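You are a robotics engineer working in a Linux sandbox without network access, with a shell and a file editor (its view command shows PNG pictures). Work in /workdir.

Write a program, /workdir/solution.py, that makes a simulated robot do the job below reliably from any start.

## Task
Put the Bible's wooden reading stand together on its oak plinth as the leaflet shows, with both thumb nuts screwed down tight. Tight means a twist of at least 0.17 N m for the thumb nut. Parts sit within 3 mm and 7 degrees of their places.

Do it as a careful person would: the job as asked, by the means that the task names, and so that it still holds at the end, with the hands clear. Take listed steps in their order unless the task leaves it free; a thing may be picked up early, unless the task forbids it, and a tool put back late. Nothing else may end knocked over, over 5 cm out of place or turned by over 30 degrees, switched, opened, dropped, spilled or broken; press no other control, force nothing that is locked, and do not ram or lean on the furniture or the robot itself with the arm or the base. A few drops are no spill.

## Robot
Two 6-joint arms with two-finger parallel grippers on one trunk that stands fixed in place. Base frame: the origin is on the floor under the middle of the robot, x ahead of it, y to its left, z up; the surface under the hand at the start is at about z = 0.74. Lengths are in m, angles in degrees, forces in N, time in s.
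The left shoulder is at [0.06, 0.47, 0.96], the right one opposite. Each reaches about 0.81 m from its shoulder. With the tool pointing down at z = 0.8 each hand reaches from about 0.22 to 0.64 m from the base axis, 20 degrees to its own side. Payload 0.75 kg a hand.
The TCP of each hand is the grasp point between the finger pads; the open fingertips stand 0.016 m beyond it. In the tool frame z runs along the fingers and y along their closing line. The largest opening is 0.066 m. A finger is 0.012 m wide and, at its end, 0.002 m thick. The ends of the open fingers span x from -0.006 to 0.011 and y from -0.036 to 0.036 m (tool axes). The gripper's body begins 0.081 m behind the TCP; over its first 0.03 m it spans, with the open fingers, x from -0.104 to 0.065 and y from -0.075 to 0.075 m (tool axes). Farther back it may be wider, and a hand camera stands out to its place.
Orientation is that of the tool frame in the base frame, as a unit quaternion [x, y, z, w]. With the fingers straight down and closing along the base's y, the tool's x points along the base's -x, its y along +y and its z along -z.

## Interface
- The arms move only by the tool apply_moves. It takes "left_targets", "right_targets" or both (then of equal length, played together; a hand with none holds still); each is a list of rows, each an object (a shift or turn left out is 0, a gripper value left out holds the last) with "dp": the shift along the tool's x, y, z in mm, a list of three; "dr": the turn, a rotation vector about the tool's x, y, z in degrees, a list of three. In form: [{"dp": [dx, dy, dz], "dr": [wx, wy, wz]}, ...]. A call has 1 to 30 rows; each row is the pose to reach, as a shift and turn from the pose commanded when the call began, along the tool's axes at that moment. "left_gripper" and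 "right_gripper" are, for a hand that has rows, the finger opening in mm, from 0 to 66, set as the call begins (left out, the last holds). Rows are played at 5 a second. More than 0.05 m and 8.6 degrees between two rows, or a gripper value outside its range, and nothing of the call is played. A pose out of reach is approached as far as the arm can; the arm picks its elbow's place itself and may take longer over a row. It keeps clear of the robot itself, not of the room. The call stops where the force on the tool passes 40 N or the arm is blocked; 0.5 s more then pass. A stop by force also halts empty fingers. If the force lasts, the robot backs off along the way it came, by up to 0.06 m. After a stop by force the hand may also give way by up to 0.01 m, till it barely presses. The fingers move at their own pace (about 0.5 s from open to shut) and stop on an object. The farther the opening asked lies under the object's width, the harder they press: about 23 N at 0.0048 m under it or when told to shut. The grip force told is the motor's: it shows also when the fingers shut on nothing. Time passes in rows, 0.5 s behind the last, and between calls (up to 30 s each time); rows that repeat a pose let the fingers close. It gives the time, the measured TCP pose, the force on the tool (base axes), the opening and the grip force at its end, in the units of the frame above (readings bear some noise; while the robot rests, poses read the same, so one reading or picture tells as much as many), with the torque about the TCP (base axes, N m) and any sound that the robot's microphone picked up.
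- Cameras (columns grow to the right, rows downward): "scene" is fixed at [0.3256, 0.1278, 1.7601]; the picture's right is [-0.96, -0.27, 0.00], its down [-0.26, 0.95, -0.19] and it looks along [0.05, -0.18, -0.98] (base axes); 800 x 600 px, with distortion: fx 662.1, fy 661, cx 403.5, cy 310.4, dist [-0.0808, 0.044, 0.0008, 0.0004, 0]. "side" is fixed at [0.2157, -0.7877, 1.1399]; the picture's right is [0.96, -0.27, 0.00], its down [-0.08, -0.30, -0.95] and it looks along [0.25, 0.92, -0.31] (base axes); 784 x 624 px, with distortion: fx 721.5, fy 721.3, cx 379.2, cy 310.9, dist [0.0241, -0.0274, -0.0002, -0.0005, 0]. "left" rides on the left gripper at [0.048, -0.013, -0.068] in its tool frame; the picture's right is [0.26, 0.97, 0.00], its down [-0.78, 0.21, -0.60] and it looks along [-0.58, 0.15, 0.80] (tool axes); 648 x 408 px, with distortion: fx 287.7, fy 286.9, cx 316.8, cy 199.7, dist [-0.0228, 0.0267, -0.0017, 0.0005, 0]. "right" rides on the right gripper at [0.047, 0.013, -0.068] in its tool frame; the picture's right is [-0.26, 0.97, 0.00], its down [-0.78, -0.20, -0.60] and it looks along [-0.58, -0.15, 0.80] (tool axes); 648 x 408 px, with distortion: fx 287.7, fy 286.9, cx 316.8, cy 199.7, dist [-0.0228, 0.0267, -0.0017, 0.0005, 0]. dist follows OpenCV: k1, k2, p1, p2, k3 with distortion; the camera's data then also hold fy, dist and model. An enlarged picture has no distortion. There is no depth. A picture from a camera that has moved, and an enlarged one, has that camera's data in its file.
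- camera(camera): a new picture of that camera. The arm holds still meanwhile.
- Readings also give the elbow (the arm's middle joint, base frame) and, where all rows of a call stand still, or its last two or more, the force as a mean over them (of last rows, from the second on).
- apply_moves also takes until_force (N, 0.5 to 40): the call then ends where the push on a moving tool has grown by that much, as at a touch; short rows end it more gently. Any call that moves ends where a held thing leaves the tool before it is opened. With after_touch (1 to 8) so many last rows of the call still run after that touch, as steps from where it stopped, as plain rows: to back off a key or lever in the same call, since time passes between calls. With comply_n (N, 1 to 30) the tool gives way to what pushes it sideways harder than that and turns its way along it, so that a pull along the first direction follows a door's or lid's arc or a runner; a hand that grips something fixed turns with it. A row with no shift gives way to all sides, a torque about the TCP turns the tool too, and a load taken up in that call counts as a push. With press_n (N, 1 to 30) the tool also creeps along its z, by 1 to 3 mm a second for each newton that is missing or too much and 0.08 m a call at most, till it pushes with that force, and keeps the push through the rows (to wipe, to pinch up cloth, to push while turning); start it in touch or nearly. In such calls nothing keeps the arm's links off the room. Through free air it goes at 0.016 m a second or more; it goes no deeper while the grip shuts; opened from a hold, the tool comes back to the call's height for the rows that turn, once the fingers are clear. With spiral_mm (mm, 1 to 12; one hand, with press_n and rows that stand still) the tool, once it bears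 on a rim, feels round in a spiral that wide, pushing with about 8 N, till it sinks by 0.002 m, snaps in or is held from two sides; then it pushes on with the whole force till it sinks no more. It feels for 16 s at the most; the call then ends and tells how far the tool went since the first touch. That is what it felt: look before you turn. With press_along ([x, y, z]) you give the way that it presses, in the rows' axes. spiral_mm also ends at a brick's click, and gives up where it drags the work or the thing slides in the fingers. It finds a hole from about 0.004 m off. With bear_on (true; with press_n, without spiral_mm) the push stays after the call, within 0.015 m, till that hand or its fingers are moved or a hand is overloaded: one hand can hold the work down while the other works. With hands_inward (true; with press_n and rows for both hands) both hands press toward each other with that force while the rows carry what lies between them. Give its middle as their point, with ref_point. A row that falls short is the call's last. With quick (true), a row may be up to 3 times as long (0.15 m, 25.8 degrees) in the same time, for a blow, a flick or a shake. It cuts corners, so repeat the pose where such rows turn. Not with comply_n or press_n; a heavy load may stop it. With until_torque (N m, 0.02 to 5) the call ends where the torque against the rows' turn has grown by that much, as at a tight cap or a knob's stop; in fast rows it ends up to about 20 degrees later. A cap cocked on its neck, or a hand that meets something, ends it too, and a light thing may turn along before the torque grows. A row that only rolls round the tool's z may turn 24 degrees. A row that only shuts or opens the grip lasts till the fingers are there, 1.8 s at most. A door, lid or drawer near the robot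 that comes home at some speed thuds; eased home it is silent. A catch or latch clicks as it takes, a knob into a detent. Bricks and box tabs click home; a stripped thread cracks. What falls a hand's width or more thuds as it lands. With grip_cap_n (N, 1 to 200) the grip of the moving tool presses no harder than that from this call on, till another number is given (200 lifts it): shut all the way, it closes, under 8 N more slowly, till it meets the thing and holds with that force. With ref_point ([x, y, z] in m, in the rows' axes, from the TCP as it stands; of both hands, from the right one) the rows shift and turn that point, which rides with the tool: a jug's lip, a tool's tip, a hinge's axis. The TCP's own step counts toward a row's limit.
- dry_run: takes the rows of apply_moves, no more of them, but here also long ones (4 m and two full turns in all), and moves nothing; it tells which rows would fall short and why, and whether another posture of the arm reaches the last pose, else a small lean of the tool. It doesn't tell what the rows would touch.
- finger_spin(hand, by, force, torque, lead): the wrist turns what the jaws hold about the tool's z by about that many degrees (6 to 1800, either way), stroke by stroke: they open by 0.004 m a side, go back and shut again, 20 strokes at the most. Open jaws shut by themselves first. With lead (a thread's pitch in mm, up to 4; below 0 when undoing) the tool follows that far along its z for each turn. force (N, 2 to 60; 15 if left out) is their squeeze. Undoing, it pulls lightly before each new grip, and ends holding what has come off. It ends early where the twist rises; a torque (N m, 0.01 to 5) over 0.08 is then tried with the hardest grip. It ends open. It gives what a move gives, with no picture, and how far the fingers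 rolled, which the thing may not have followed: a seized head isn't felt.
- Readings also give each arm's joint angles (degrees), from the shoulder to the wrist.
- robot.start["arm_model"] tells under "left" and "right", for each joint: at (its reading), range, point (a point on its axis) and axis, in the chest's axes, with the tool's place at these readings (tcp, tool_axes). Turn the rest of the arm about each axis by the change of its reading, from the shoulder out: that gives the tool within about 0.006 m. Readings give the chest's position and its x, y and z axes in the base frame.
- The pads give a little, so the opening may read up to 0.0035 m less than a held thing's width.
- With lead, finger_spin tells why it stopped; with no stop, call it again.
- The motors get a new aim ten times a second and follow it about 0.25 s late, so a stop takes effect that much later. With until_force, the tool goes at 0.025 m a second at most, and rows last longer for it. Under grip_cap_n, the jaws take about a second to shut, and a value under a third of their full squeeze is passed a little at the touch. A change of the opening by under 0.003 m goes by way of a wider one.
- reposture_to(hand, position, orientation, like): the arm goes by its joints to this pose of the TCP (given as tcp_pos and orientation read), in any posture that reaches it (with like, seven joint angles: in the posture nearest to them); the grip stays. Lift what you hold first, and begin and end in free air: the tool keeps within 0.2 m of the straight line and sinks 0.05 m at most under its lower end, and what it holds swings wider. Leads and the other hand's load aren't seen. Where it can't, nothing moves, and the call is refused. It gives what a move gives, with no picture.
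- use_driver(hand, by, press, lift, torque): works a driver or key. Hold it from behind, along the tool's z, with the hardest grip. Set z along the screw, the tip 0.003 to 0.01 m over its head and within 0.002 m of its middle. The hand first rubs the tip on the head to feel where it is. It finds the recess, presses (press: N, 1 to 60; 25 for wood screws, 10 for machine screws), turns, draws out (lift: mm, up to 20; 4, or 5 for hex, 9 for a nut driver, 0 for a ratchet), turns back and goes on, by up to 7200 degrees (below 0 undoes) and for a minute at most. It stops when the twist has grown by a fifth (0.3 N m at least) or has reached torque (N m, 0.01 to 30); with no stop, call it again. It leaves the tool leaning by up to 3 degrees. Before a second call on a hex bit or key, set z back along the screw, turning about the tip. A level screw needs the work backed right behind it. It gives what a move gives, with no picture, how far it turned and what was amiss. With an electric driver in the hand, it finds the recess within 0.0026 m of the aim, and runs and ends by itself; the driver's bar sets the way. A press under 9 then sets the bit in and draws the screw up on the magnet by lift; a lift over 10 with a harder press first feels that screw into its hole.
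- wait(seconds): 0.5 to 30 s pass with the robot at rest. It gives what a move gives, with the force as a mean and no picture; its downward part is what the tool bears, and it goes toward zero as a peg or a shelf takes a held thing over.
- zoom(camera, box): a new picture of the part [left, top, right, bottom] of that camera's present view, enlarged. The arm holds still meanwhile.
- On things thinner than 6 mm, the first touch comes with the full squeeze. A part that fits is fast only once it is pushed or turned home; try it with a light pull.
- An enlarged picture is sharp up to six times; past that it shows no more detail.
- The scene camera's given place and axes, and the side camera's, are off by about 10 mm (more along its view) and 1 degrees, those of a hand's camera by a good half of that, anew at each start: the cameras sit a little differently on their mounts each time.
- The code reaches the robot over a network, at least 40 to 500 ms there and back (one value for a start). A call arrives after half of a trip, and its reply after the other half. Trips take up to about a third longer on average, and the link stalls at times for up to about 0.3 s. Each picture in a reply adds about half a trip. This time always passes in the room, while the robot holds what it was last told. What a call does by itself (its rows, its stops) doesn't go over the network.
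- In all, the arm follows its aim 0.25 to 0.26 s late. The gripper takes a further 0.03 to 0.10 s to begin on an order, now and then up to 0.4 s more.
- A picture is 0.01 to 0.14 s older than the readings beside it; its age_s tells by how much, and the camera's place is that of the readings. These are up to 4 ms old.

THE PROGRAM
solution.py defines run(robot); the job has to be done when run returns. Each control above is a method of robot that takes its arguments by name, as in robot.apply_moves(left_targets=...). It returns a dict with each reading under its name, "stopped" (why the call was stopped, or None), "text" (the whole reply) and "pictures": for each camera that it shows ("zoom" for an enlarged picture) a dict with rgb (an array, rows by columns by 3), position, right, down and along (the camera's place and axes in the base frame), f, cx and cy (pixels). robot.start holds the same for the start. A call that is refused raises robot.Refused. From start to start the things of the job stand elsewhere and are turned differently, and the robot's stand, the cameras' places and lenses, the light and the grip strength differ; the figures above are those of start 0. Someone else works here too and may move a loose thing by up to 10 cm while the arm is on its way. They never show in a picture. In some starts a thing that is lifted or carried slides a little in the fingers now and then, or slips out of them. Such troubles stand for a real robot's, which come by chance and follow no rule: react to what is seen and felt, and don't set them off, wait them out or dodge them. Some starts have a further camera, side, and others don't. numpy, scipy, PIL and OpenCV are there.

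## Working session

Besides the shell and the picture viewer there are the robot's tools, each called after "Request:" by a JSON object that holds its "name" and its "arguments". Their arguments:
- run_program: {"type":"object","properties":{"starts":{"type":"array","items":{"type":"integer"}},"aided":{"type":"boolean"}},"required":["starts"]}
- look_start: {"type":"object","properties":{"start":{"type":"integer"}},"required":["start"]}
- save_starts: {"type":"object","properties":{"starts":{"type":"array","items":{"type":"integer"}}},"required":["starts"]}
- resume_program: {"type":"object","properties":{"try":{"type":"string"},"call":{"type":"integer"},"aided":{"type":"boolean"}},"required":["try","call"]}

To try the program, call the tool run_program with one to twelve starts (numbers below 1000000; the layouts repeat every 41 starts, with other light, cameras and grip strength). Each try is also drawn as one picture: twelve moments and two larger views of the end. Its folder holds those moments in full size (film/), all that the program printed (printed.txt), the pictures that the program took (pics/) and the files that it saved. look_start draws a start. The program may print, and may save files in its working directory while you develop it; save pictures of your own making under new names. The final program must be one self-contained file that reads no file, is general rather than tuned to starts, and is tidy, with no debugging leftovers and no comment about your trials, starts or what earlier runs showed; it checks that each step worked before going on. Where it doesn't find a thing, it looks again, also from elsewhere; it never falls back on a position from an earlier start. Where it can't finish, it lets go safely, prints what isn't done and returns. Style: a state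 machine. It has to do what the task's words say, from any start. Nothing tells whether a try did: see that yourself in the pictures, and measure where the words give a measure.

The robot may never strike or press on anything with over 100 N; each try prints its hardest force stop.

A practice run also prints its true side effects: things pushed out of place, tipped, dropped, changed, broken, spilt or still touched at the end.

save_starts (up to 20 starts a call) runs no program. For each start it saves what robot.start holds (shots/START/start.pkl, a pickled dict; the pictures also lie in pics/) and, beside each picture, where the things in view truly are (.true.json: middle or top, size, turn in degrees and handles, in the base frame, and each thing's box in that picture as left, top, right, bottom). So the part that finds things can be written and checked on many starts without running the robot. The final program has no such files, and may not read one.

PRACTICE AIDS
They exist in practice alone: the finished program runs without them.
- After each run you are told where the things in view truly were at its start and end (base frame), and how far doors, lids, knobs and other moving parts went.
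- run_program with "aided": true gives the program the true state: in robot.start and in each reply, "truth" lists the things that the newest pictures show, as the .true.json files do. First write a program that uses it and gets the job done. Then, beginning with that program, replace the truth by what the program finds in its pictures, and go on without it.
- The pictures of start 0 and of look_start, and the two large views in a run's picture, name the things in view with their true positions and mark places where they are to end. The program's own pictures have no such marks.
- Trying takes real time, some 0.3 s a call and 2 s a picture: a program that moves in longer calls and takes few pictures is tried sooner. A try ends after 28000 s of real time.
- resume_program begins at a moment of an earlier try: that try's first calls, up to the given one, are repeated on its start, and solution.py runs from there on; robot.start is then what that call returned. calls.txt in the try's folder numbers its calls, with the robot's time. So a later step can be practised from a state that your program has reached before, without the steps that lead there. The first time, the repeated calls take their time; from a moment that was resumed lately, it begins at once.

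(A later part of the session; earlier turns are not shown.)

```bash
cd /workdir; cat src/a_geom.py src/b_shape.py src/c_parts.py
```

```text
import copy
import functools
import itertools
from collections import namedtuple

import cv2
import numpy as np
from scipy.spatial import ConvexHull
from scipy.spatial.transform import Rotation

MM = 0.001
DEG = np.pi / 180
EX, EY, EZ = np.eye(3)
TABLE = 0.74


# ---------------------------------------------------------------- geometry

def frame(rotation=None, place=(0, 0, 0)):
    pose = np.eye(4)
    if rotation is not None:
        pose[:3, :3] = rotation
    pose[:3, 3] = place
    return pose


def shift(x=0.0, y=0.0, z=0.0):
    return frame(None, (x, y, z))


def turn(vector):
    return Rotation.from_rotvec(vector).as_matrix()


def turn_vector(rotation):
    return Rotation.from_matrix(rotation).as_rotvec()


def spin(axis, angle, about=(0, 0, 0)):
    """The motion that turns by an angle round an axis through a point."""
    rotation = turn(np.asarray(axis, float) * angle)
    return frame(rotation, about - rotation @ about)


def inverse(pose):
    return frame(pose[:3, :3].T, -pose[:3, :3].T @ pose[:3, 3])


def rigid(pose):
    """A pose freed of rounding errors."""
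    return frame(turn(turn_vector(pose[:3, :3])), pose[:3, 3])


def carry(pose, points):
    return np.asarray(points, float) @ pose[:3, :3].T + pose[:3, 3]


def unit(vectors):
    vectors = np.asarray(vectors, float)
    return vectors / (np.linalg.norm(vectors, axis=-1, keepdims=True) + 1e-12)


def length(vector):
    return float(np.linalg.norm(vector))


def wrap(angle, period=2 * np.pi):
    return (angle + period / 2) % period - period / 2


def heading(vector):
    return float(np.arctan2(vector[1], vector[0]))


def flat_pose(x, y, z, yaw):
    return frame(turn(EZ * yaw), (x, y, z))


def between(a, b, share):
    rotation = a[:3, :3] @ turn(share * turn_vector(a[:3, :3].T @ b[:3, :3]))
    return frame(rotation, a[:3, 3] + share * (b[:3, 3] - a[:3, 3]))


def apart(a, b):
    """Distance and angle between two poses."""
    return length(a[:3, 3] - b[:3, 3]), length(turn_vector(a[:3, :3].T @ b[:3, :3]))


def difference(a, b):
    """The shift and the turn, along the base's axes, that lead from pose b to pose a."""
    return np.r_[a[:3, 3] - b[:3, 3], turn_vector(a[:3, :3] @ b[:3, :3].T)]


def raised(pose, height):
    return shift(z=height) @ pose


def backed(pose, distance):
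    """A tool pose drawn back along the fingers."""
    return pose @ shift(z=-distance)


def across(axis):
    """Two unit vectors at right angles to an axis and to each other."""
    first = unit(np.cross(axis, EX if abs(axis[0]) < 0.8 else EY))
    return first, np.cross(axis, first)


# ------------------------------------------------------------------ shapes

MAT, OAK, WALNUT, BRASS, WHITE, BLACK = range(6)
# Each material as (log red/green, log green/blue, log brightness).
COLOURS = np.array([(-0.14, 0.03, 0.0), (0.28, 0.45, 0.0), (0.33, 0.2, -0.55),
                    (0.2, 0.95, 0.0), (0.0, 0.0, 0.35), (-0.02, -0.03, -0.95)])


class Shape:
    """A thing as convex solids, which hide what is behind, and as edges. Built in mm."""

    def __init__(self, material):
        self.material = material
        self.solids, self.cones = [], []
        self.points, self.tangents, self.pits = (np.zeros((0, 3)) for _ in range(3))

    def solid(self, corners, material=None):
        corners = np.asarray(corners, float) * MM
        planes = np.unique(ConvexHull(corners).equations.round(7), axis=0)
        middle = corners.mean(0)
        radius = np.linalg.norm(corners - middle, axis=1).max()
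        self.solids.append((planes, middle, radius, material or self.material, corners))

    def edge(self, points, tangents, pits):
        self.points = np.vstack([self.points, points * MM])
        self.tangents = np.vstack([self.tangents, np.broadcast_to(tangents, points.shape)])
        self.pits = np.vstack([self.pits, np.broadcast_to(pits, points.shape)])

    def line(self, a, b, pit=(0, 0, 0), spacing=2.5):
        """A straight edge; pit points to its darker side where it is the rim of a hollow."""
        a, b = np.array(a, float), np.array(b, float)
        count = max(1, round(length(b - a) / spacing))
        self.edge(a + np.outer((np.arange(count) + 0.5) / count, b - a), unit(b - a), pit)

    def ring(self, centre, axis, radius, pit=False):
        u, v = across(axis)
        angles = np.linspace(0, 2 * np.pi, max(16, round(radius * 3)), endpoint=False)
        out = np.outer(np.cos(angles), u) + np.outer(np.sin(angles), v)
        self.edge(centre + radius * out, np.cross(axis, out), -out * pit)

    def box(self, low, high):
        (x0, y0, z0), (x1, y1, z1) = low, high
        outline = [(x0, y0), (x1, y0), (x1, y1), (x0, y1)]
        self.solid([(x, y, z) for x, y in outline for z in (z0, z1)])
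        for a, b in zip(outline, outline[1:] + outline[:1]):
            self.line((*a, z0), (*b, z0))
            self.line((*a, z1), (*b, z1))
            self.line((*a, z0), (*a, z1))

    def plate(self, outline, half):
        """The edges of a (y, z) outline drawn out along x."""
        for a, b in zip(outline, outline[1:] + outline[:1]):
            self.line((-half, *a), (-half, *b))
            self.line((half, *a), (half, *b))
            self.line((-half, *a), (half, *a))

    def slot(self, x, y, z, half_x, half_y):
        outline = [(-half_x, -half_y), (half_x, -half_y), (half_x, half_y), (-half_x, half_y)]
        for a, b in zip(outline, outline[1:] + outline[:1]):
            inward = -unit((a[0] + b[0], a[1] + b[1], 0))
            self.line((x + a[0], y + a[1], z), (x + b[0], y + b[1], z), inward)

    def turned(self, foot, axis, profile, material=None, rings=()):
        """A round body from (place along the axis, radius) pairs."""
        u, v = across(axis)
        angles = np.arange(16) * np.pi / 8
        out = np.outer(np.cos(angles), u) + np.outer(np.sin(angles), v)
        for (s0, r0), (s1, r1) in zip(profile, profile[1:]):
            a, b = foot + axis * s0, foot + axis * s1
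            if s1 > s0:
                self.solid(np.vstack([a + r0 * out, b + r1 * out]), material)
                self.cones.append((a * MM, b * MM, r0 * MM, r1 * MM))
        for s, radius in profile:
            if s in rings:
                self.ring(foot + axis * s, axis, radius)

    @functools.cache
    def skin(self, spacing=2 * MM):
        """Points all over the faces of the solids."""
        points = []
        for *_, corners in self.solids:
            for face in corners[ConvexHull(corners).simplices]:
                sides = np.linalg.norm(np.roll(face, 1, axis=0) - np.roll(face, 2, axis=0), axis=1)
                apex, a, b = np.roll(face, -sides.argmin(), axis=0)
                base = np.linspace(a, b, 2 + int(sides.min() / spacing))
                points.append(np.linspace(base, apex, 2 + int(sides.max() / spacing)).reshape(-1, 3))
        points = np.vstack(points)
        kept = np.unique(np.round(points / (0.7 * spacing)), axis=0, return_index=True)[1]
        return np.vstack([points[kept]] + [solid[-1] for solid in self.solids if len(solid[-1]) <= 12])

    def distance(self, points):
        """About how far the nearest of these points lies outside the solids."""
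        return min((points @ planes[:, :3].T + planes[:, 3]).max(1).min() for planes, *_ in self.solids)

    def edges(self, eye):
        """Points, tangents and pit sides of all edges, with the outlines seen from eye."""
        points, tangents = [self.points], [self.tangents]
        for a, b, r0, r1 in self.cones:
            height, axis = length(b - a), unit(b - a)
            level = (eye - a) @ axis
            out = eye - a - level * axis
            cosine = (r0 + (r1 - r0) * level / height) / (length(out) + 1e-9)
            if abs(cosine) > 0.95:
                continue
            count = max(1, round(height / min(3 * MM, max(1.2 * MM, height / 20))))
            shares = (np.arange(count) + 0.5) / count
            for sign in (1, -1):
                way = cosine * unit(out) + sign * np.sqrt(1 - cosine ** 2) * np.cross(axis, unit(out))
                start, end = a + r0 * way, b + r1 * way
                points.append(start + np.outer(shares, end - start))
                tangents.append(np.tile(unit(end - start), (count, 1)))
        points = np.vstack(points)
        pits = np.vstack([self.pits, np.zeros((len(points) - len(self.pits), 3))])
        return points, np.vstack(tangents), pits


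STUDS = [(-102, -58), (102, -58)]
SLOTS = [(-85, 20), (85, 20)]
NOTCHES = [(-29, 42.3), (5, 76.3), (39, 110.3)]
PEG_HOLES = [-42, 42]
ORIGIN = np.zeros(3)


def plinth_shape():
    shape = Shape(OAK)
    shape.box((-120, -80, 0), (120, 80, 19))
    for x, y in SLOTS:
        shape.slot(x, y, 19, 7.0, 40.8)
    for x, y in STUDS:
        shape.turned(np.array([x, y, 0]), EZ, [(19, 2.8), (42, 2.8), (44, 1.8)], BRASS, rings=(44,))
    return shape


def ledge_shape():
    shape = Shape(WALNUT)
    shape.box((-120, -19, 0), (120, 19, 14))
    for x, _ in STUDS:
        shape.ring(np.array([x, 0, 14]), EZ, 4.5, pit=True)
    for x in PEG_HOLES:
        shape.ring(np.array([x, 0, 14]), EZ, 5.0, pit=True)
    return shape


def nut_shape():
    shape = Shape(BRASS)
    shape.turned(ORIGIN, EZ, [(0, 7.5), (4, 7.5), (4, 12.2), (15, 12.2)], rings=(0, 4, 15))
    for z in (0, 15):
        shape.ring(z * EZ, EZ, 3.0, pit=True)
    return shape


def side_shape():
    shape = Shape(OAK)

    def piece(outline):
        shape.solid([(x, y, z) for x in (-6, 6) for y, z in outline])

    tooth = [(-55, 12), (-55, 33.5)]
    outline = [(40, 12), (40, 0), (-40, 0), (-40, 12)] + tooth
    piece([(y, z) for y in (-40, 40) for z in (0, 13)])
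    for y, z in NOTCHES:
        front, back = [(y - 8, z + 9), (y - 5.7, z + 7)], [(y + 5.7, z + 19.5), (y + 8, z + 25)]
        piece(tooth + front + [(y - 5.7, 12)])
        piece([(y - 7, 12), (y - 7, z), (55, z), (55, 12)])
        outline += front + [(y - 5.7, z), (y + 5.7, z)] + back
        tooth = [(y + 5.7, 12)] + back
    horn = [(52, 140), (55, 140), (55, 12)]
    piece(tooth + horn)
    shape.plate(outline + horn, 6)
    return shape


def rail_shape():
    shape = Shape(WALNUT)
    end = [(77, 7.85), (79, 5), (91.5, 5), (93.5, 7.85), (104, 7.85), (106, 6.5)]
    shape.turned(ORIGIN, EX, [(-s, r) for s, r in end[::-1]] + end, rings=(-106, -93.5, -77, 77, 93.5, 106))
    return shape


def peg_shape():
    shape = Shape(BRASS)
    profile = [(0, 3), (2, 3.9), (12, 3.9), (12, 6.4), (29, 6.4), (34, 4), (45, 4), (49.5, 6.4), (53, 6.4), (58, 3.3)]
    shape.turned(ORIGIN, EZ, profile, rings=(0, 12, 58))
    return shape


def block_shape():
    shape = Shape(WHITE)
    shape.box((-95, -55, 0), (95, 55, 18))
    return shape


def cradle_shape():
    shape = Shape(WHITE)
    shape.box((-60, -72, 0), (60, 72, 4))
    for low, high in ((-60, -48), (48, 60)):
        shape.solid([(x, y, z) for x in (low, high) for y in (-72, 72) for z in (0, 12)])
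        for start, end in ((-72, -57), (-39, -9), (9, 39), (57, 72)):
            shape.box((low, start, 4), (high, end, 21))
    return shape


def finger_shape(opening):
    """Both fingers in the tool frame, at an opening in m."""
    return fingers_apart(round(opening / MM * 2) / 2)


@functools.cache
def fingers_apart(millimetres):
    shape = Shape(BLACK)
    for sign in (1, -1):
        def at(x, y, z):
            return x, sign * (y + millimetres / 2), z
        tip = [at(x, y, 16) for x in (8.5, -1.3) for y in (0, 1.6)]
        root = [at(x, y, -24) for x in (16.5, -15.5) for y in (3.8, 19.1)]
        shape.solid(tip + root)
        shape.solid(root + [at(x, y, z) for x, z in ((20, -35), (-23, -47)) for y in (4, 23)])
        shape.solid([at(x, y, z) for x, z in ((20, -35), (27, -44), (31, -56), (28, -80), (-35, -80), (-23, -47))
                     for y in (5, 25)])
        for a, b in ((tip[0], tip[2]), (tip[0], tip[1]), (tip[1], root[1]), (tip[2], root[2])):
            shape.line(a, b, spacing=1.5 if b in tip else 3)
    return shape


def palm_shape():
    """The gripper's body, camera, housing and wrist in the tool frame."""
    shape = Shape(BLACK)
    for xs, ys, zs in (((-30, 30), (-75, 75), (-110, -78)), ((30, 66), (-26, 26), (-104, -74)),
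                       ((-116, -30), (-26, 26), (-142, -81)), ((-30, 30), (-30, 30), (-230, -110))):
        shape.solid([(x, y, z) for x in xs for y in ys for z in zs])
    return shape


def link_shape():
    shape = Shape(BLACK)
    shape.turned(ORIGIN, EZ, [(-45, 45), (345, 45)])
    return shape


def nominal_mount(side):
    """The hand camera's pose in the tool frame; side is 1 for the left hand, -1 for the right."""
    axes = np.array([(0.2559 * side, 0.9667, 0), (-0.7757, 0.2053 * side, -0.5967), (-0.5769, 0.1529 * side, 0.8025)])
    return rigid(frame(axes.T, (0.0475, -0.0127 * side, -0.0675)))


PLINTH, LEDGE, NUT, SIDE, RAIL, PEG = (
    plinth_shape(), ledge_shape(), nut_shape(), side_shape(), rail_shape(), peg_shape())
BLOCK, CRADLE, PALM, LINK = block_shape(), cradle_shape(), palm_shape(), link_shape()


# ------------------------------------------------------------------ grasps

class Grasp:
    """A pose of the tool in a part's frame, given by where the fingertips' middle goes (mm)."""

    def __init__(self, tips, approach, closing, width, cost, room=9, off_axis=3.5):
        rotation = np.array([np.cross(closing, approach), closing, approach]).T
        self.pose = frame(rotation, (np.asarray(tips, float) - rotation @ (off_axis, 0, 16)) * MM)
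        self.width, self.cost = width * MM, cost
        self.opening = min(width + 2 * room, 66) * MM

    def moved_to(self, pose):
        grasp = copy.copy(self)
        grasp.pose, grasp.cost = pose, 0.0
        return grasp

    def narrowed(self):
        grasp = copy.copy(self)
        grasp.opening = min(self.opening, self.width + 8 * MM)
        return grasp


def leaning(degrees, way):
    """The direction that leans from straight down towards a level one."""
    return np.sin(degrees * DEG) * way - np.cos(degrees * DEG) * EZ


def plinth_grasps():
    return [Grasp((end * 105.7, y, 10), leaning(tilt, EY), sign * EX, 28.7, abs(tilt) / 20 + abs(y) / 40, room=3.5)
            for end in (1, -1) for y in (-2, 20, 42) for tilt in range(-48, 49, 12) for sign in (1, -1)]


def ledge_grasps(places=(0, -20, 20)):
    return [Grasp((x, 0, 5 + abs(tilt) / 18), leaning(tilt, EX), EY, 38, abs(tilt) / 15 + abs(x) / 15, off_axis=0)
            for x in places for tilt in range(-45, 46, 15)]


def nut_grasps():
    upright = [Grasp((0, 0, 4.5), -EZ, EY, 24, 0, off_axis=0)]
    slanted = [Grasp(9.5 * EZ + 4 * leaning(tilt, EX), leaning(tilt, EX), EY, 24, 1 + min(abs(tilt), 180 - abs(tilt)) / 20)
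               for tilt in (-135, -155, 180, 155, 135, -90, 90, -45, -25, 25, 45)]
    return upright + slanted


def side_grasps():
    spots = [(-38, 30), (-15, 32), (-13, 52), (-10, 66), (15, 35), (15, 55), (22, 74), (22, 90), (42, 50), (42, 75), (44, 98)]
    grasps = []
    for sign in (1, -1):
        for y, z in spots:
            for tilt in range(-180, 180, 12):
                way = leaning(tilt, EY)
                cost = np.hypot(y - 10, (z - 60) / 2) / 25 + min(abs(tilt), 60) / 60
                grasps.append(Grasp((0, y, z) + 8 * way, way, sign * EX, 12, cost, room=10))
        for face in (1, -1):
            for tilt in range(-40, 41, 20):
                way = face * np.cos(tilt * DEG) * EX + np.sin(tilt * DEG) * EZ
                tips = (face * (3.5 - abs(tilt) / 14), 32.85, 88 + tilt / 10)
                grasps.append(Grasp(tips, way, sign * EY, 44.3, 4 + abs(tilt) / 20, room=3))
    kept, lens = [], nominal_mount(1)[:3, 3] * (1, 0, 1)
    for grasp in grasps:
        points = carry(inverse(grasp.pose), SIDE.skin(6 * MM))
        view = np.linalg.norm(points - lens, axis=1).min()
        grasp.cost += max(0, 45 * MM - view) / (20 * MM)
        if PALM.distance(points) > 7 * MM and view > 25 * MM:
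            kept.append(grasp)
    return kept


def rail_grasps(places=(0, -30, 30, -65, 65), depths=(9, 5.5)):
    return [Grasp((x, 0, abs(tilt) / 12 - depth), leaning(tilt, EX), EY, 16,
                  (9 - depth) / 7 + abs(tilt) / 20 + abs(x) / 20, room=8)
            for x in places for tilt in range(-45, 46, 15) for depth in depths]


def peg_grasps():
    """Grasps by the body and by the head, leaving out those in which the camera would see the peg end on."""
    def grasp(height, depth, tilt, cost):
        way = leaning(tilt, EX)
        return Grasp(height * EZ + depth * way, way, EY, 12.8, cost + abs(abs(tilt) - 25) / 50 + (tilt > 0) / 2, room=8)

    tilts = (0, -20, -35, -48, -58, -75, -90, 75, 90)
    return ([grasp(height, depth, tilt, cost) for tilt in (*tilts, -110, -130, 48, 58, 110, 130)
             for height, depth, cost in ((22.5, 6, 0), (21, 3.5, 1))] + [grasp(51.5, 5, tilt, 2.5) for tilt in tilts])


def lengthwise_peg_grasps():
    return [Grasp((3, 0, 29), EX, sign * EZ, 58, 4, room=4) for sign in (1, -1)]


def turns(axis, count):
    return [spin(axis, 2 * np.pi * k / count) for k in range(count)]


def lying(axis, degrees, height):
    return shift(z=height * MM) @ spin(axis, degrees * DEG)


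class Joint:
    """How a part goes down into its seat; given in mm."""

    AROUND = [(1.8 * np.cos(angle), 1.8 * np.sin(angle)) for angle in np.array([0, 180, 60, 240, 120, 300]) * DEG]

    def __init__(self, entry, home=4.8, stride=3.5, lag=3, spirals=0, asides=AROUND):
        self.entry = entry * MM  # how far above its place it first meets its counterpart
        self.home = home * MM  # how near to its place it has to sink to count as being in
        self.stride = stride * MM  # the steps in which it is lowered
        self.lag = lag * MM  # how far it stays behind its aim when it has landed on a rim
        self.spirals = spirals  # in how many tries it may be felt in
        self.aims = np.array([(0, 0), (0, 0), *asides]) * MM  # where it is tried, from where its seat is seen


class Kind:
    """A kind of thing: its grasps, the turns that leave it alike, and the ways it can rest."""

    def __init__(self, name, shape, grasps=(), alike=(np.eye(4),), rests=(np.eye(4),), joint=Joint(0),
                 seen_from_above=False, seats=(), spare_grasps=()):
        self.name, self.shape, self.grasps, self.alike, self.rests = name, shape, grasps, alike, rests
        self.cramped_grasps = [grasp.narrowed() for grasp in (*grasps, *spare_grasps)]
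        self.joint = joint
        self.seats = seats  # the kinds that it holds ready, and where
        self.seen_from_above = seen_from_above  # whether it shows past the hand that holds it


plinth_kind = Kind("plinth", PLINTH, plinth_grasps(), seen_from_above=True)
ledge_kind = Kind("ledge bar", LEDGE, ledge_grasps(), turns(EZ, 2), seen_from_above=True,
                  joint=Joint(27, stride=2.5, asides=Joint.AROUND + [(3.6, 0), (-3.6, 0)]),
                  spare_grasps=ledge_grasps((-30, 30, -55, 55, -75, 75, -95, 95)))
nut_kind = Kind("thumb nut", NUT, nut_grasps(), turns(EZ, 12), joint=Joint(4.5, home=2.2, stride=7, lag=9),
                rests=[np.eye(4), lying(EX, 180, 15)] + [lying(EX, way, 12) @ shift(z=-0.009) for way in (90, -90)])
side_kind = Kind("notched side", SIDE, side_grasps(), joint=Joint(12, spirals=2), seen_from_above=True,
                 rests=[lying(EY, way, 6) @ shift(z=-0.06) for way in (90, -90)] + [np.eye(4)])
rail_kind = Kind("round rail", RAIL, rail_grasps(), [a @ b for a in turns(EX, 24) for b in turns(EZ, 2)],
                 rests=[lying(EX, 0, 8)], seen_from_above=True,
                 joint=Joint(20, home=3, stride=7, lag=3.5, asides=[(2.5, 0), (-2.5, 0), (4.5, 0), (-4.5, 0)]),
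                 spare_grasps=rail_grasps((0, -30, 30, -65, 65), [3]) + rail_grasps((-99, 99), (5.5, 3)))
peg_kind = Kind("page peg", PEG, peg_grasps(), turns(EZ, 24), rests=[lying(EY, 90, 6.4) @ shift(z=-0.029)],
                joint=Joint(12, spirals=2), spare_grasps=lengthwise_peg_grasps())
block_kind = Kind("parts block", BLOCK, seats=[(side_kind, shift(x * MM, 0, 6 * MM)) for x in (65, 5)]
                  + [(peg_kind, shift(-60 * MM, y * MM, 6 * MM)) for y in (28, -28)])
cradle_kind = Kind("rail cradle", CRADLE, seats=[(rail_kind, shift(0, y * MM, 20 * MM)) for y in (-48, 0, 48)])

HOLDERS = (plinth_kind, block_kind, cradle_kind)
NEEDED = {plinth_kind: 1, ledge_kind: 1, nut_kind: 2, side_kind: 2, rail_kind: 3, peg_kind: 2}
# The leaflet's steps: what goes where on the plinth.
STEPS = ([(ledge_kind, shift(0, STUDS[0][1] * MM, 19 * MM))]
         + [(nut_kind, shift(x * MM, y * MM, 33 * MM)) for x, y in STUDS]
         + [(side_kind, shift(x * MM, y * MM, 7 * MM)) for x, y in SLOTS]
         + [(rail_kind, shift(0, (SLOTS[0][1] + y) * MM, (z + 12.5) * MM)) for y, z in NOTCHES]
         + [(peg_kind, shift(x * MM, STUDS[0][1] * MM, 21 * MM)) for x in PEG_HOLES])
NUT_TRAVEL = 6.5 * MM
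plinth_kind.seats = STEPS + [(kind, raised(seat, NUT_TRAVEL)) for kind, seat in STEPS if kind is nut_kind]
```

```bash
cd /workdir; cat src/d_fit.py
```

```text
# ----------------------------------------------- fitting shapes to pictures

class Slack:
    """What is unknown about a pose: shifts along and turns round three axes at a pivot."""

    def __init__(self, pivot, millimetres, degrees, axes=np.eye(3)):
        self.pivot, self.axes = np.array(pivot, float), axes
        self.scale = np.diag(np.r_[np.ones(3) * millimetres * MM, np.ones(3) * degrees * DEG])
        self.value, self.doubt = np.zeros(6), np.eye(6)

    def motion(self):
        step = self.scale @ self.value
        rotation = turn(self.axes @ step[3:])
        return frame(rotation, self.pivot + self.axes @ step[:3] - rotation @ self.pivot)

    def effect(self, points, gradients):
        """How the measures with these gradients at these points change with each unknown."""
        arms = points - carry(self.motion(), self.pivot)
        return np.hstack([gradients @ self.axes, np.cross(arms, gradients) @ self.axes]) @ self.scale


class Placed:
    """Something with a guessed pose, moved by its slacks from the first to the last."""

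    def __init__(self, guess, slacks=()):
        self.guess, self.slacks = guess, list(slacks)

    @property
    def pose(self):
        pose = self.guess
        for slack in self.slacks:
            pose = slack.motion() @ pose
        return pose


class Body(Placed):
    """A shape in the room. One that is not measured only hides others."""

    def __init__(self, shape, guess, slacks=(), measured=True, margin=0.0):
        super().__init__(guess, slacks)
        self.shape, self.measured, self.margin = shape, measured, margin
        self.support, self.seen = 0.0, 0.0


def camera_pose(picture):
    axes = np.array([picture["right"], picture["down"], picture["along"]], float).T
    return rigid(frame(axes, picture["position"]))


class View(Placed):
    """A picture, with the pose that its camera is thought to have."""

    def __init__(self, picture, guess=None, slacks=(), mat=None):
        super().__init__(camera_pose(picture) if guess is None else guess, slacks)
        self.mat = mat
        self.focal = np.array([picture["f"], picture.get("fy", picture["f"])], float)
        self.centre = np.array([picture["cx"], picture["cy"]], float)
        self.distortion = np.array(picture.get("dist", np.zeros(5)), float)
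        self.rgb = cv2.GaussianBlur(np.asarray(picture["rgb"], np.float32), (0, 0), 0.6)
        self.size = np.array(self.rgb.shape[1::-1])

    def pixels(self, local):
        """Pixels of points given in the camera's frame; far off for those out of its field."""
        depth = np.maximum(local[..., 2], 1e-4)
        x, y = local[..., 0] / depth, local[..., 1] / depth
        k1, k2, p1, p2, k3 = self.distortion
        r2 = np.minimum(x * x + y * y, 2.5)
        radial = 1 + r2 * (k1 + r2 * (k2 + r2 * k3))
        bent = np.stack([x * radial + 2 * p1 * x * y + p2 * (r2 + 2 * x * x),
                         y * radial + 2 * p2 * x * y + p1 * (r2 + 2 * y * y)], -1)
        return np.clip(bent * self.focal + self.centre, -1e4, 1e4)

    def project(self, points):
        return self.pixels(carry(inverse(self.pose), points))

    def inside(self, pixels, border=3):
        return np.all((pixels >= border) & (pixels <= self.size - 1 - border), axis=-1)

    def sample(self, pixels):
        pixels = pixels.astype(np.float32)
        return cv2.remap(self.rgb, pixels[..., 0], pixels[..., 1], cv2.INTER_LINEAR,
                         borderMode=cv2.BORDER_REPLICATE)

    def read(self, image, points, outside):
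        """The values of an image of this view at points in the room."""
        return self.at(image, self.project(points), outside)

    def at(self, image, pixels, outside):
        u, v = np.moveaxis(np.clip(pixels.round().astype(int), 0, self.size - 1), -1, 0)
        return np.where(self.inside(pixels, 0), image[v, u], outside)

    def covered(self, bodies, border=0):
        """Where the picture shows these bodies."""
        mask = np.zeros(self.size[::-1], np.uint8)
        for body in bodies:
            placing = inverse(self.pose) @ body.pose
            for *_, corners in body.shape.solids:
                local = carry(placing, corners)
                if local[:, 2].max() > 0.005:
                    cv2.fillConvexPoly(mask, cv2.convexHull(self.pixels(local).round().astype(np.int32)), 1)
        return grown(mask, border) > 0

    def mat_tone(self):
        """The mat's colour: the least red of the large areas on the table."""
        xs, ys = np.meshgrid(np.arange(0.3, 0.7, 0.004), np.arange(-0.6, 0.4, 0.004))
        pixels = self.project(np.stack([xs, ys, np.full_like(xs, TABLE)], -1))
        tone = tones(self.sample(pixels))[self.inside(pixels)]
        tone = tone[tone[:, 2] > np.percentile(tone[:, 2], 75) - 0.6]
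        middle = np.median(tone[tone[:, 0] <= np.percentile(tone[:, 0], 20)], axis=0)
        for _ in range(5):
            spread = np.linalg.norm((tone - middle)[:, :2], axis=1)
            middle = np.median(tone[spread <= max(0.04, np.percentile(spread, 5))], axis=0)
        return middle

    def materials(self):
        """Each pixel's material, by its hue round the grey point beside the mat's colour."""
        tone = tones(self.rgb) - self.mat
        red, yellow = tone[..., 0] - 0.12, tone[..., 1] + 0.045
        hue, strength = np.arctan2(yellow, red) / DEG, np.hypot(red, yellow)
        grey = np.where(tone[..., 2] > -0.4, WHITE, BLACK)
        return np.select([strength < 0.06, (hue > 112) | (hue < -165), strength < np.where(grey == BLACK, 0.13, 0.08),
                          hue > 67, hue > 43, hue > -20], [grey, MAT, grey, BRASS, OAK, WALNUT], grey)

    def greys(self):
        """Where the picture has no colour, as on the robot itself, with a small border."""
        return grown(cv2.medianBlur((self.materials >= WHITE).astype(np.uint8), 3), 2) > 0

    def shows(self, material):
        """Where the picture may show a material; glare leaves brass almost white."""
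        return (self.materials == material) | ((material == BRASS) & (self.rgb[..., :2].min(-1) > 245))

    def colour_match(self, body, others):
        """The share of a body's picture that has its colour."""
        eye = self.pose[:3, 3]
        points = carry(body.pose, body.shape.skin(4 * MM))[::1 + len(body.shape.skin(4 * MM)) // 400]
        points = points[cast(eye, points, others)[0] > 1]
        found = self.read(self.shows(body.shape.material), points, -1)
        return float(np.sum(found == 1) / (np.sum(found >= 0) + 1e-9))


def grown(image, radius):
    return cv2.dilate(image, cv2.getStructuringElement(cv2.MORPH_ELLIPSE, (2 * radius + 1,) * 2))


def tones(rgb):
    """Colours as (log red/green, log green/blue, log brightness)."""
    logs = np.log(rgb + 8)
    return np.stack([logs[..., 0] - logs[..., 1], logs[..., 1] - logs[..., 2],
                     np.log(rgb.mean(-1) + 8)], -1)


def cast(eye, targets, bodies, shrink=0.0):
    """For rays from eye through targets: the first hit's range (1 at the target), material, normal."""
    reach = np.full(len(targets), np.inf)
    material = np.full(len(targets), MAT)
    normal = np.zeros((len(targets), 3))
    for body in bodies:
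        pose = body.pose
        origin = carry(inverse(pose), eye)
        rays = (targets - eye) @ pose[:3, :3]
        ways = unit(rays)
        for planes, middle, radius, stuff, _ in body.shape.solids:
            offset = middle - origin
            near = np.flatnonzero(offset @ offset - (ways @ offset) ** 2 < (radius + body.margin) ** 2)
            if not len(near):
                continue
            slopes = rays[near] @ planes[:, :3].T + 1e-12
            ranges = -(planes[:, :3] @ origin + planes[:, 3] + shrink - body.margin) / slopes
            entries = np.where(slopes < 0, ranges, -np.inf)
            entry = entries.max(1)
            hit = (entry < np.where(slopes > 0, ranges, np.inf).min(1)) & (entry > 0) & (entry < reach[near])
            reach[near[hit]], material[near[hit]] = entry[hit], stuff
            normal[near[hit]] = planes[entries[hit].argmax(1), :3] @ pose[:3, :3].T
    return reach, material, normal


class Edges:
    """The model edges that a view should show, and the picture's edges near each of them."""

    CHOICES = 4

    def __init__(self, view, bodies, slacks, radius):
        self.view = view
        camera = view.pose
        eye = camera[:3, 3]
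        parts = []
        for index, body in enumerate(bodies):
            if body.measured:
                pose = body.pose
                points, tangents, pits = body.shape.edges(carry(inverse(pose), eye))
                parts.append(np.hstack([carry(pose, points), tangents @ pose[:3, :3].T,
                                        pits @ pose[:3, :3].T, np.full((len(points), 1), index)]))
        arms = [body for body in bodies if body.shape.material == BLACK and not body.measured]
        things = [body for body in bodies if body not in arms]
        table = np.vstack(parts + [np.zeros((0, 10))])
        table = table[view.inside(view.project(table[:, :3]))]
        table = table[cast(eye, table[:, :3], things, 0.25 * MM)[0] > 1]
        points, tangents, pits = table[:, :3], table[:, 3:6], table[:, 6:9]
        distance = np.linalg.norm(points - eye, axis=1)
        outward = np.cross(unit(points - eye), tangents)
        squareness = np.linalg.norm(outward, axis=1)
        outward = unit(outward)
        aside = outward * np.maximum(0.7 * MM, 1.5 * distance / view.focal[0])[:, None]
        far_a, stuff_a, normal_a = cast(eye, points - aside, things)
        far_b, stuff_b, normal_b = cast(eye, points + aside, things)
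        by_arm = ((cast(eye, points - aside, arms)[0] < far_a) | (cast(eye, points + aside, arms)[0] < far_b))

        contrast = COLOURS[stuff_b] - COLOURS[stuff_a]
        differ = stuff_a != stuff_b
        pit = np.sum(pits * outward, 1)
        is_pit = ~differ & (np.abs(pit) > 0.15) & (stuff_a != MAT)
        gap = np.abs(np.minimum(far_a, 9) - np.minimum(far_b, 9)) * distance
        crease = ~differ & (stuff_a != MAT) & ((np.sum(normal_a * normal_b, 1) < 0.75) | (gap > 15 * MM))
        contrast[is_pit] = np.outer(-np.sign(pit[is_pit]), (0, 0, 0.3))
        weight = np.select([differ, is_pit, crease], [1.0, 0.6, 0.4]) * np.clip(squareness * 1.5, 0, 1)
        own = np.array([body.shape.material for body in bodies])[table[:, 9].astype(int)]
        weight[((stuff_a == BLACK) | (stuff_b == BLACK)) != (own == BLACK)] = 0
        if arms:
            weight[by_arm & view.read(view.greys, points, True)] = 0
        weight[(own == BLACK) & ~differ] = 0
        weight[np.minimum(far_a, far_b) < 1 - 8 * MM / distance] = 0

        tops = [np.isin(stuff, (OAK, WALNUT)) & (normal[:, 2] > 0.95)
                for stuff, normal in ((stuff_a, normal_a), (stuff_b, normal_b))]
        glossy = (tops[0] | tops[1]) & (eye[2] - points[:, 2] < 0.75 * distance)

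        keep = weight > 0.1
        points, tangents, outward = points[keep], tangents[keep], outward[keep]
        self.points, self.outward, self.weight, self.contrast = points, outward, weight[keep], contrast[keep]
        self.owner, self.shiny, self.glossy = table[keep, 9].astype(int), own[keep] == BRASS, glossy[keep]
        self.by_arm = by_arm[keep]  # where the arm's rough outline leaves open whether the edge shows
        self.pixels = view.project(points)
        self.along = unit(view.project(points + 1e-4 * tangents) - self.pixels)
        self.normal = self.along[:, ::-1] * (1, -1)
        growth = np.sum((view.project(points + 1e-4 * outward) - self.pixels) * self.normal, 1) / 1e-4
        self.normal *= np.sign(growth)[:, None]
        gradients = outward * np.abs(growth)[:, None]
        self.jacobian = np.zeros((len(points), 6 * len(slacks)))
        for k, slack in enumerate(slacks):
            sign = np.array([(slack in body.slacks) - (slack in view.slacks) for body in bodies])
            self.jacobian[:, 6 * k:6 * k + 6] = slack.effect(points, gradients) * sign[self.owner, None]
        self.offsets, self.strengths = self.search(radius)

    def search(self, radius):
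        if not len(self.points):
            return np.zeros((0, self.CHOICES)), np.zeros((0, self.CHOICES))
        steps = np.arange(-radius - 3, radius + 4)
        line = self.pixels[:, None] + steps[:, None] * self.normal[:, None]
        rgb = sum(self.view.sample(line + t * self.along[:, None]) for t in (-2, -1, 0, 1, 2)) / 5
        tone = tones(rgb)
        glare = self.shiny[:, None] * np.clip((rgb[..., 0] - 235) / 18, 0, 1)
        tone[..., 1] += glare * np.maximum(0.7 - tone[..., 1], 0)
        slope = np.linalg.norm(rgb[:, 2:] - rgb[:, :-2], axis=2)
        before, here, after = slope[:, 1:-3], slope[:, 2:-2], slope[:, 3:-1]
        peak = (here >= before) & (here > after) & self.view.inside(line[:, 3:-3])
        refined = steps[3:-3] + 0.5 * (before - after) / np.minimum(before - 2 * here + after, -1e-6)
        change = (tone[:, 6:] + tone[:, 5:-1] - tone[:, :-6] - tone[:, 1:-5]) / 2
        sharp = tone[:, 4:-2, 2] - tone[:, 2:-4, 2]
        trust = np.where(np.abs(self.contrast[:, 2:]) > 0.7, (1, 1, 0.3), (1, 1, 0.08))
        template = self.contrast * trust
        match = np.einsum("nsc,nc->ns", change, template) / (np.sum(template * self.contrast, 1) + 1e-9)[:, None]
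        coloured = np.abs(self.contrast[:, :2]).sum(1) > 0
        shading = np.where(self.contrast[:, 2:] == 0, np.abs(sharp), sharp * np.sign(self.contrast[:, 2:]))
        strength = np.where(coloured[:, None], np.minimum(match * 1.6, 1) * np.minimum(here / 14, 1),
                            (shading - 0.03) / 0.14)
        washed_out = 0.7 * self.glossy[:, None] * np.clip((np.abs(sharp) - 0.03) / 0.14, 0, 1)
        strength = np.clip(strength, washed_out, 1) * peak
        if self.by_arm.any():
            strength[self.by_arm] *= ~self.view.at(self.view.greys, line[self.by_arm, 3:-3], True)
        rank = strength * (0.7 + 0.3 * here / (here.max(1, keepdims=True) + 1e-9))
        best = np.argsort(-rank * (1 - 0.3 * np.abs(steps[3:-3]) / radius), axis=1)[:, :self.CHOICES]
        return np.take_along_axis(refined * peak, best, 1), np.take_along_axis(rank, best, 1)


def settle(jacobian, weight, offsets, strengths, values, starts, widths):
    """Pulls each start to the nearest pose at which model and picture edges meet; gives the best."""
    size = len(values)
    steps = starts - values
    for width in widths:
        misses = offsets - (steps @ jacobian.T)[:, :, None]
        votes = strengths * np.exp(-0.5 * np.minimum((misses / width) ** 2, 40))
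        total = votes.sum(2)
        miss = (votes * misses).sum(2) / total.clip(1e-9)
        trust = weight * total / (total + 0.2) / (2 * width ** 2)
        information = (jacobian.T * trust[:, None]) @ jacobian + np.eye(size)
        pull = (trust * miss) @ jacobian - (values + steps)
        steps = steps + np.linalg.solve(information, pull[:, :, None])[:, :, 0]
    misses = offsets - (steps @ jacobian.T)[:, :, None]
    agreement = (strengths * np.exp(-0.5 * np.minimum((misses / max(1.5, widths[-1])) ** 2, 40))).max(2)
    best = np.argmax(agreement @ weight - 0.7 * np.sum((values + steps) ** 2, 1))
    return values + steps[best], agreement[best], information[best]


def fit(sights, radius=30):
    """Moves the slacks of (view, bodies) pairs till the shapes lie on the pictures' edges.

    Each body is left with how much of its edges was in sight (seen) and the share
    of those that the pictures bear out (support). A long thing's sides fit anywhere
    along it, so its support is never much more than that of its ends.
    """
    bodies = list(dict.fromkeys(body for _, shown in sights for body in shown))
    slacks = list(dict.fromkeys(s for placed in [view for view, _ in sights] + bodies for s in placed.slacks))
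    random = np.random.default_rng(1)
    for reach in [r for r in (radius, radius // 2) if r > 8] + [8, 4]:
        found = [Edges(view, shown, slacks, reach) for view, shown in sights]
        jacobian, weight, offsets, strengths, outward, by_arm = (
            np.concatenate([getattr(edges, name) for edges in found])
            for name in ("jacobian", "weight", "offsets", "strengths", "outward", "by_arm"))
        values = np.concatenate([slack.value for slack in slacks])
        starts = values[None]
        if reach > 8 and len(weight):
            scatter = random.normal(size=(15, len(values)))
            moved = np.sqrt(np.mean((scatter @ jacobian.T) ** 2))
            starts = np.vstack([starts, values + scatter * min(1.2, 0.45 * reach / (moved + 1e-9))])
        widths = np.geomspace(reach / 3.5, max(0.9, reach / 14), 9)
        values, agreement, information = settle(jacobian, weight, offsets, strengths, values, starts, widths)
        doubt = np.linalg.inv(information)
        for k, slack in enumerate(slacks):
            own = slice(6 * k, 6 * k + 6)
            slack.value, slack.doubt = values[own], doubt[own, own]
    owners = np.array([bodies.index(shown[k]) for edges, (_, shown) in zip(found, sights) for k in edges.owner])
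    for index, body in enumerate(bodies):
        mine = ~by_arm & (owners == index)
        body.seen = float(weight[mine].sum())
        overall = float(agreement[mine] @ weight[mine]) / (body.seen + 1e-9)
        ends = weight[mine] * (outward[mine] @ body.pose[:3, 0]) ** 2
        body.support = min(overall, 0.13 + float(agreement[mine] @ ends + 3 * overall) / (ends.sum() + 3))
```

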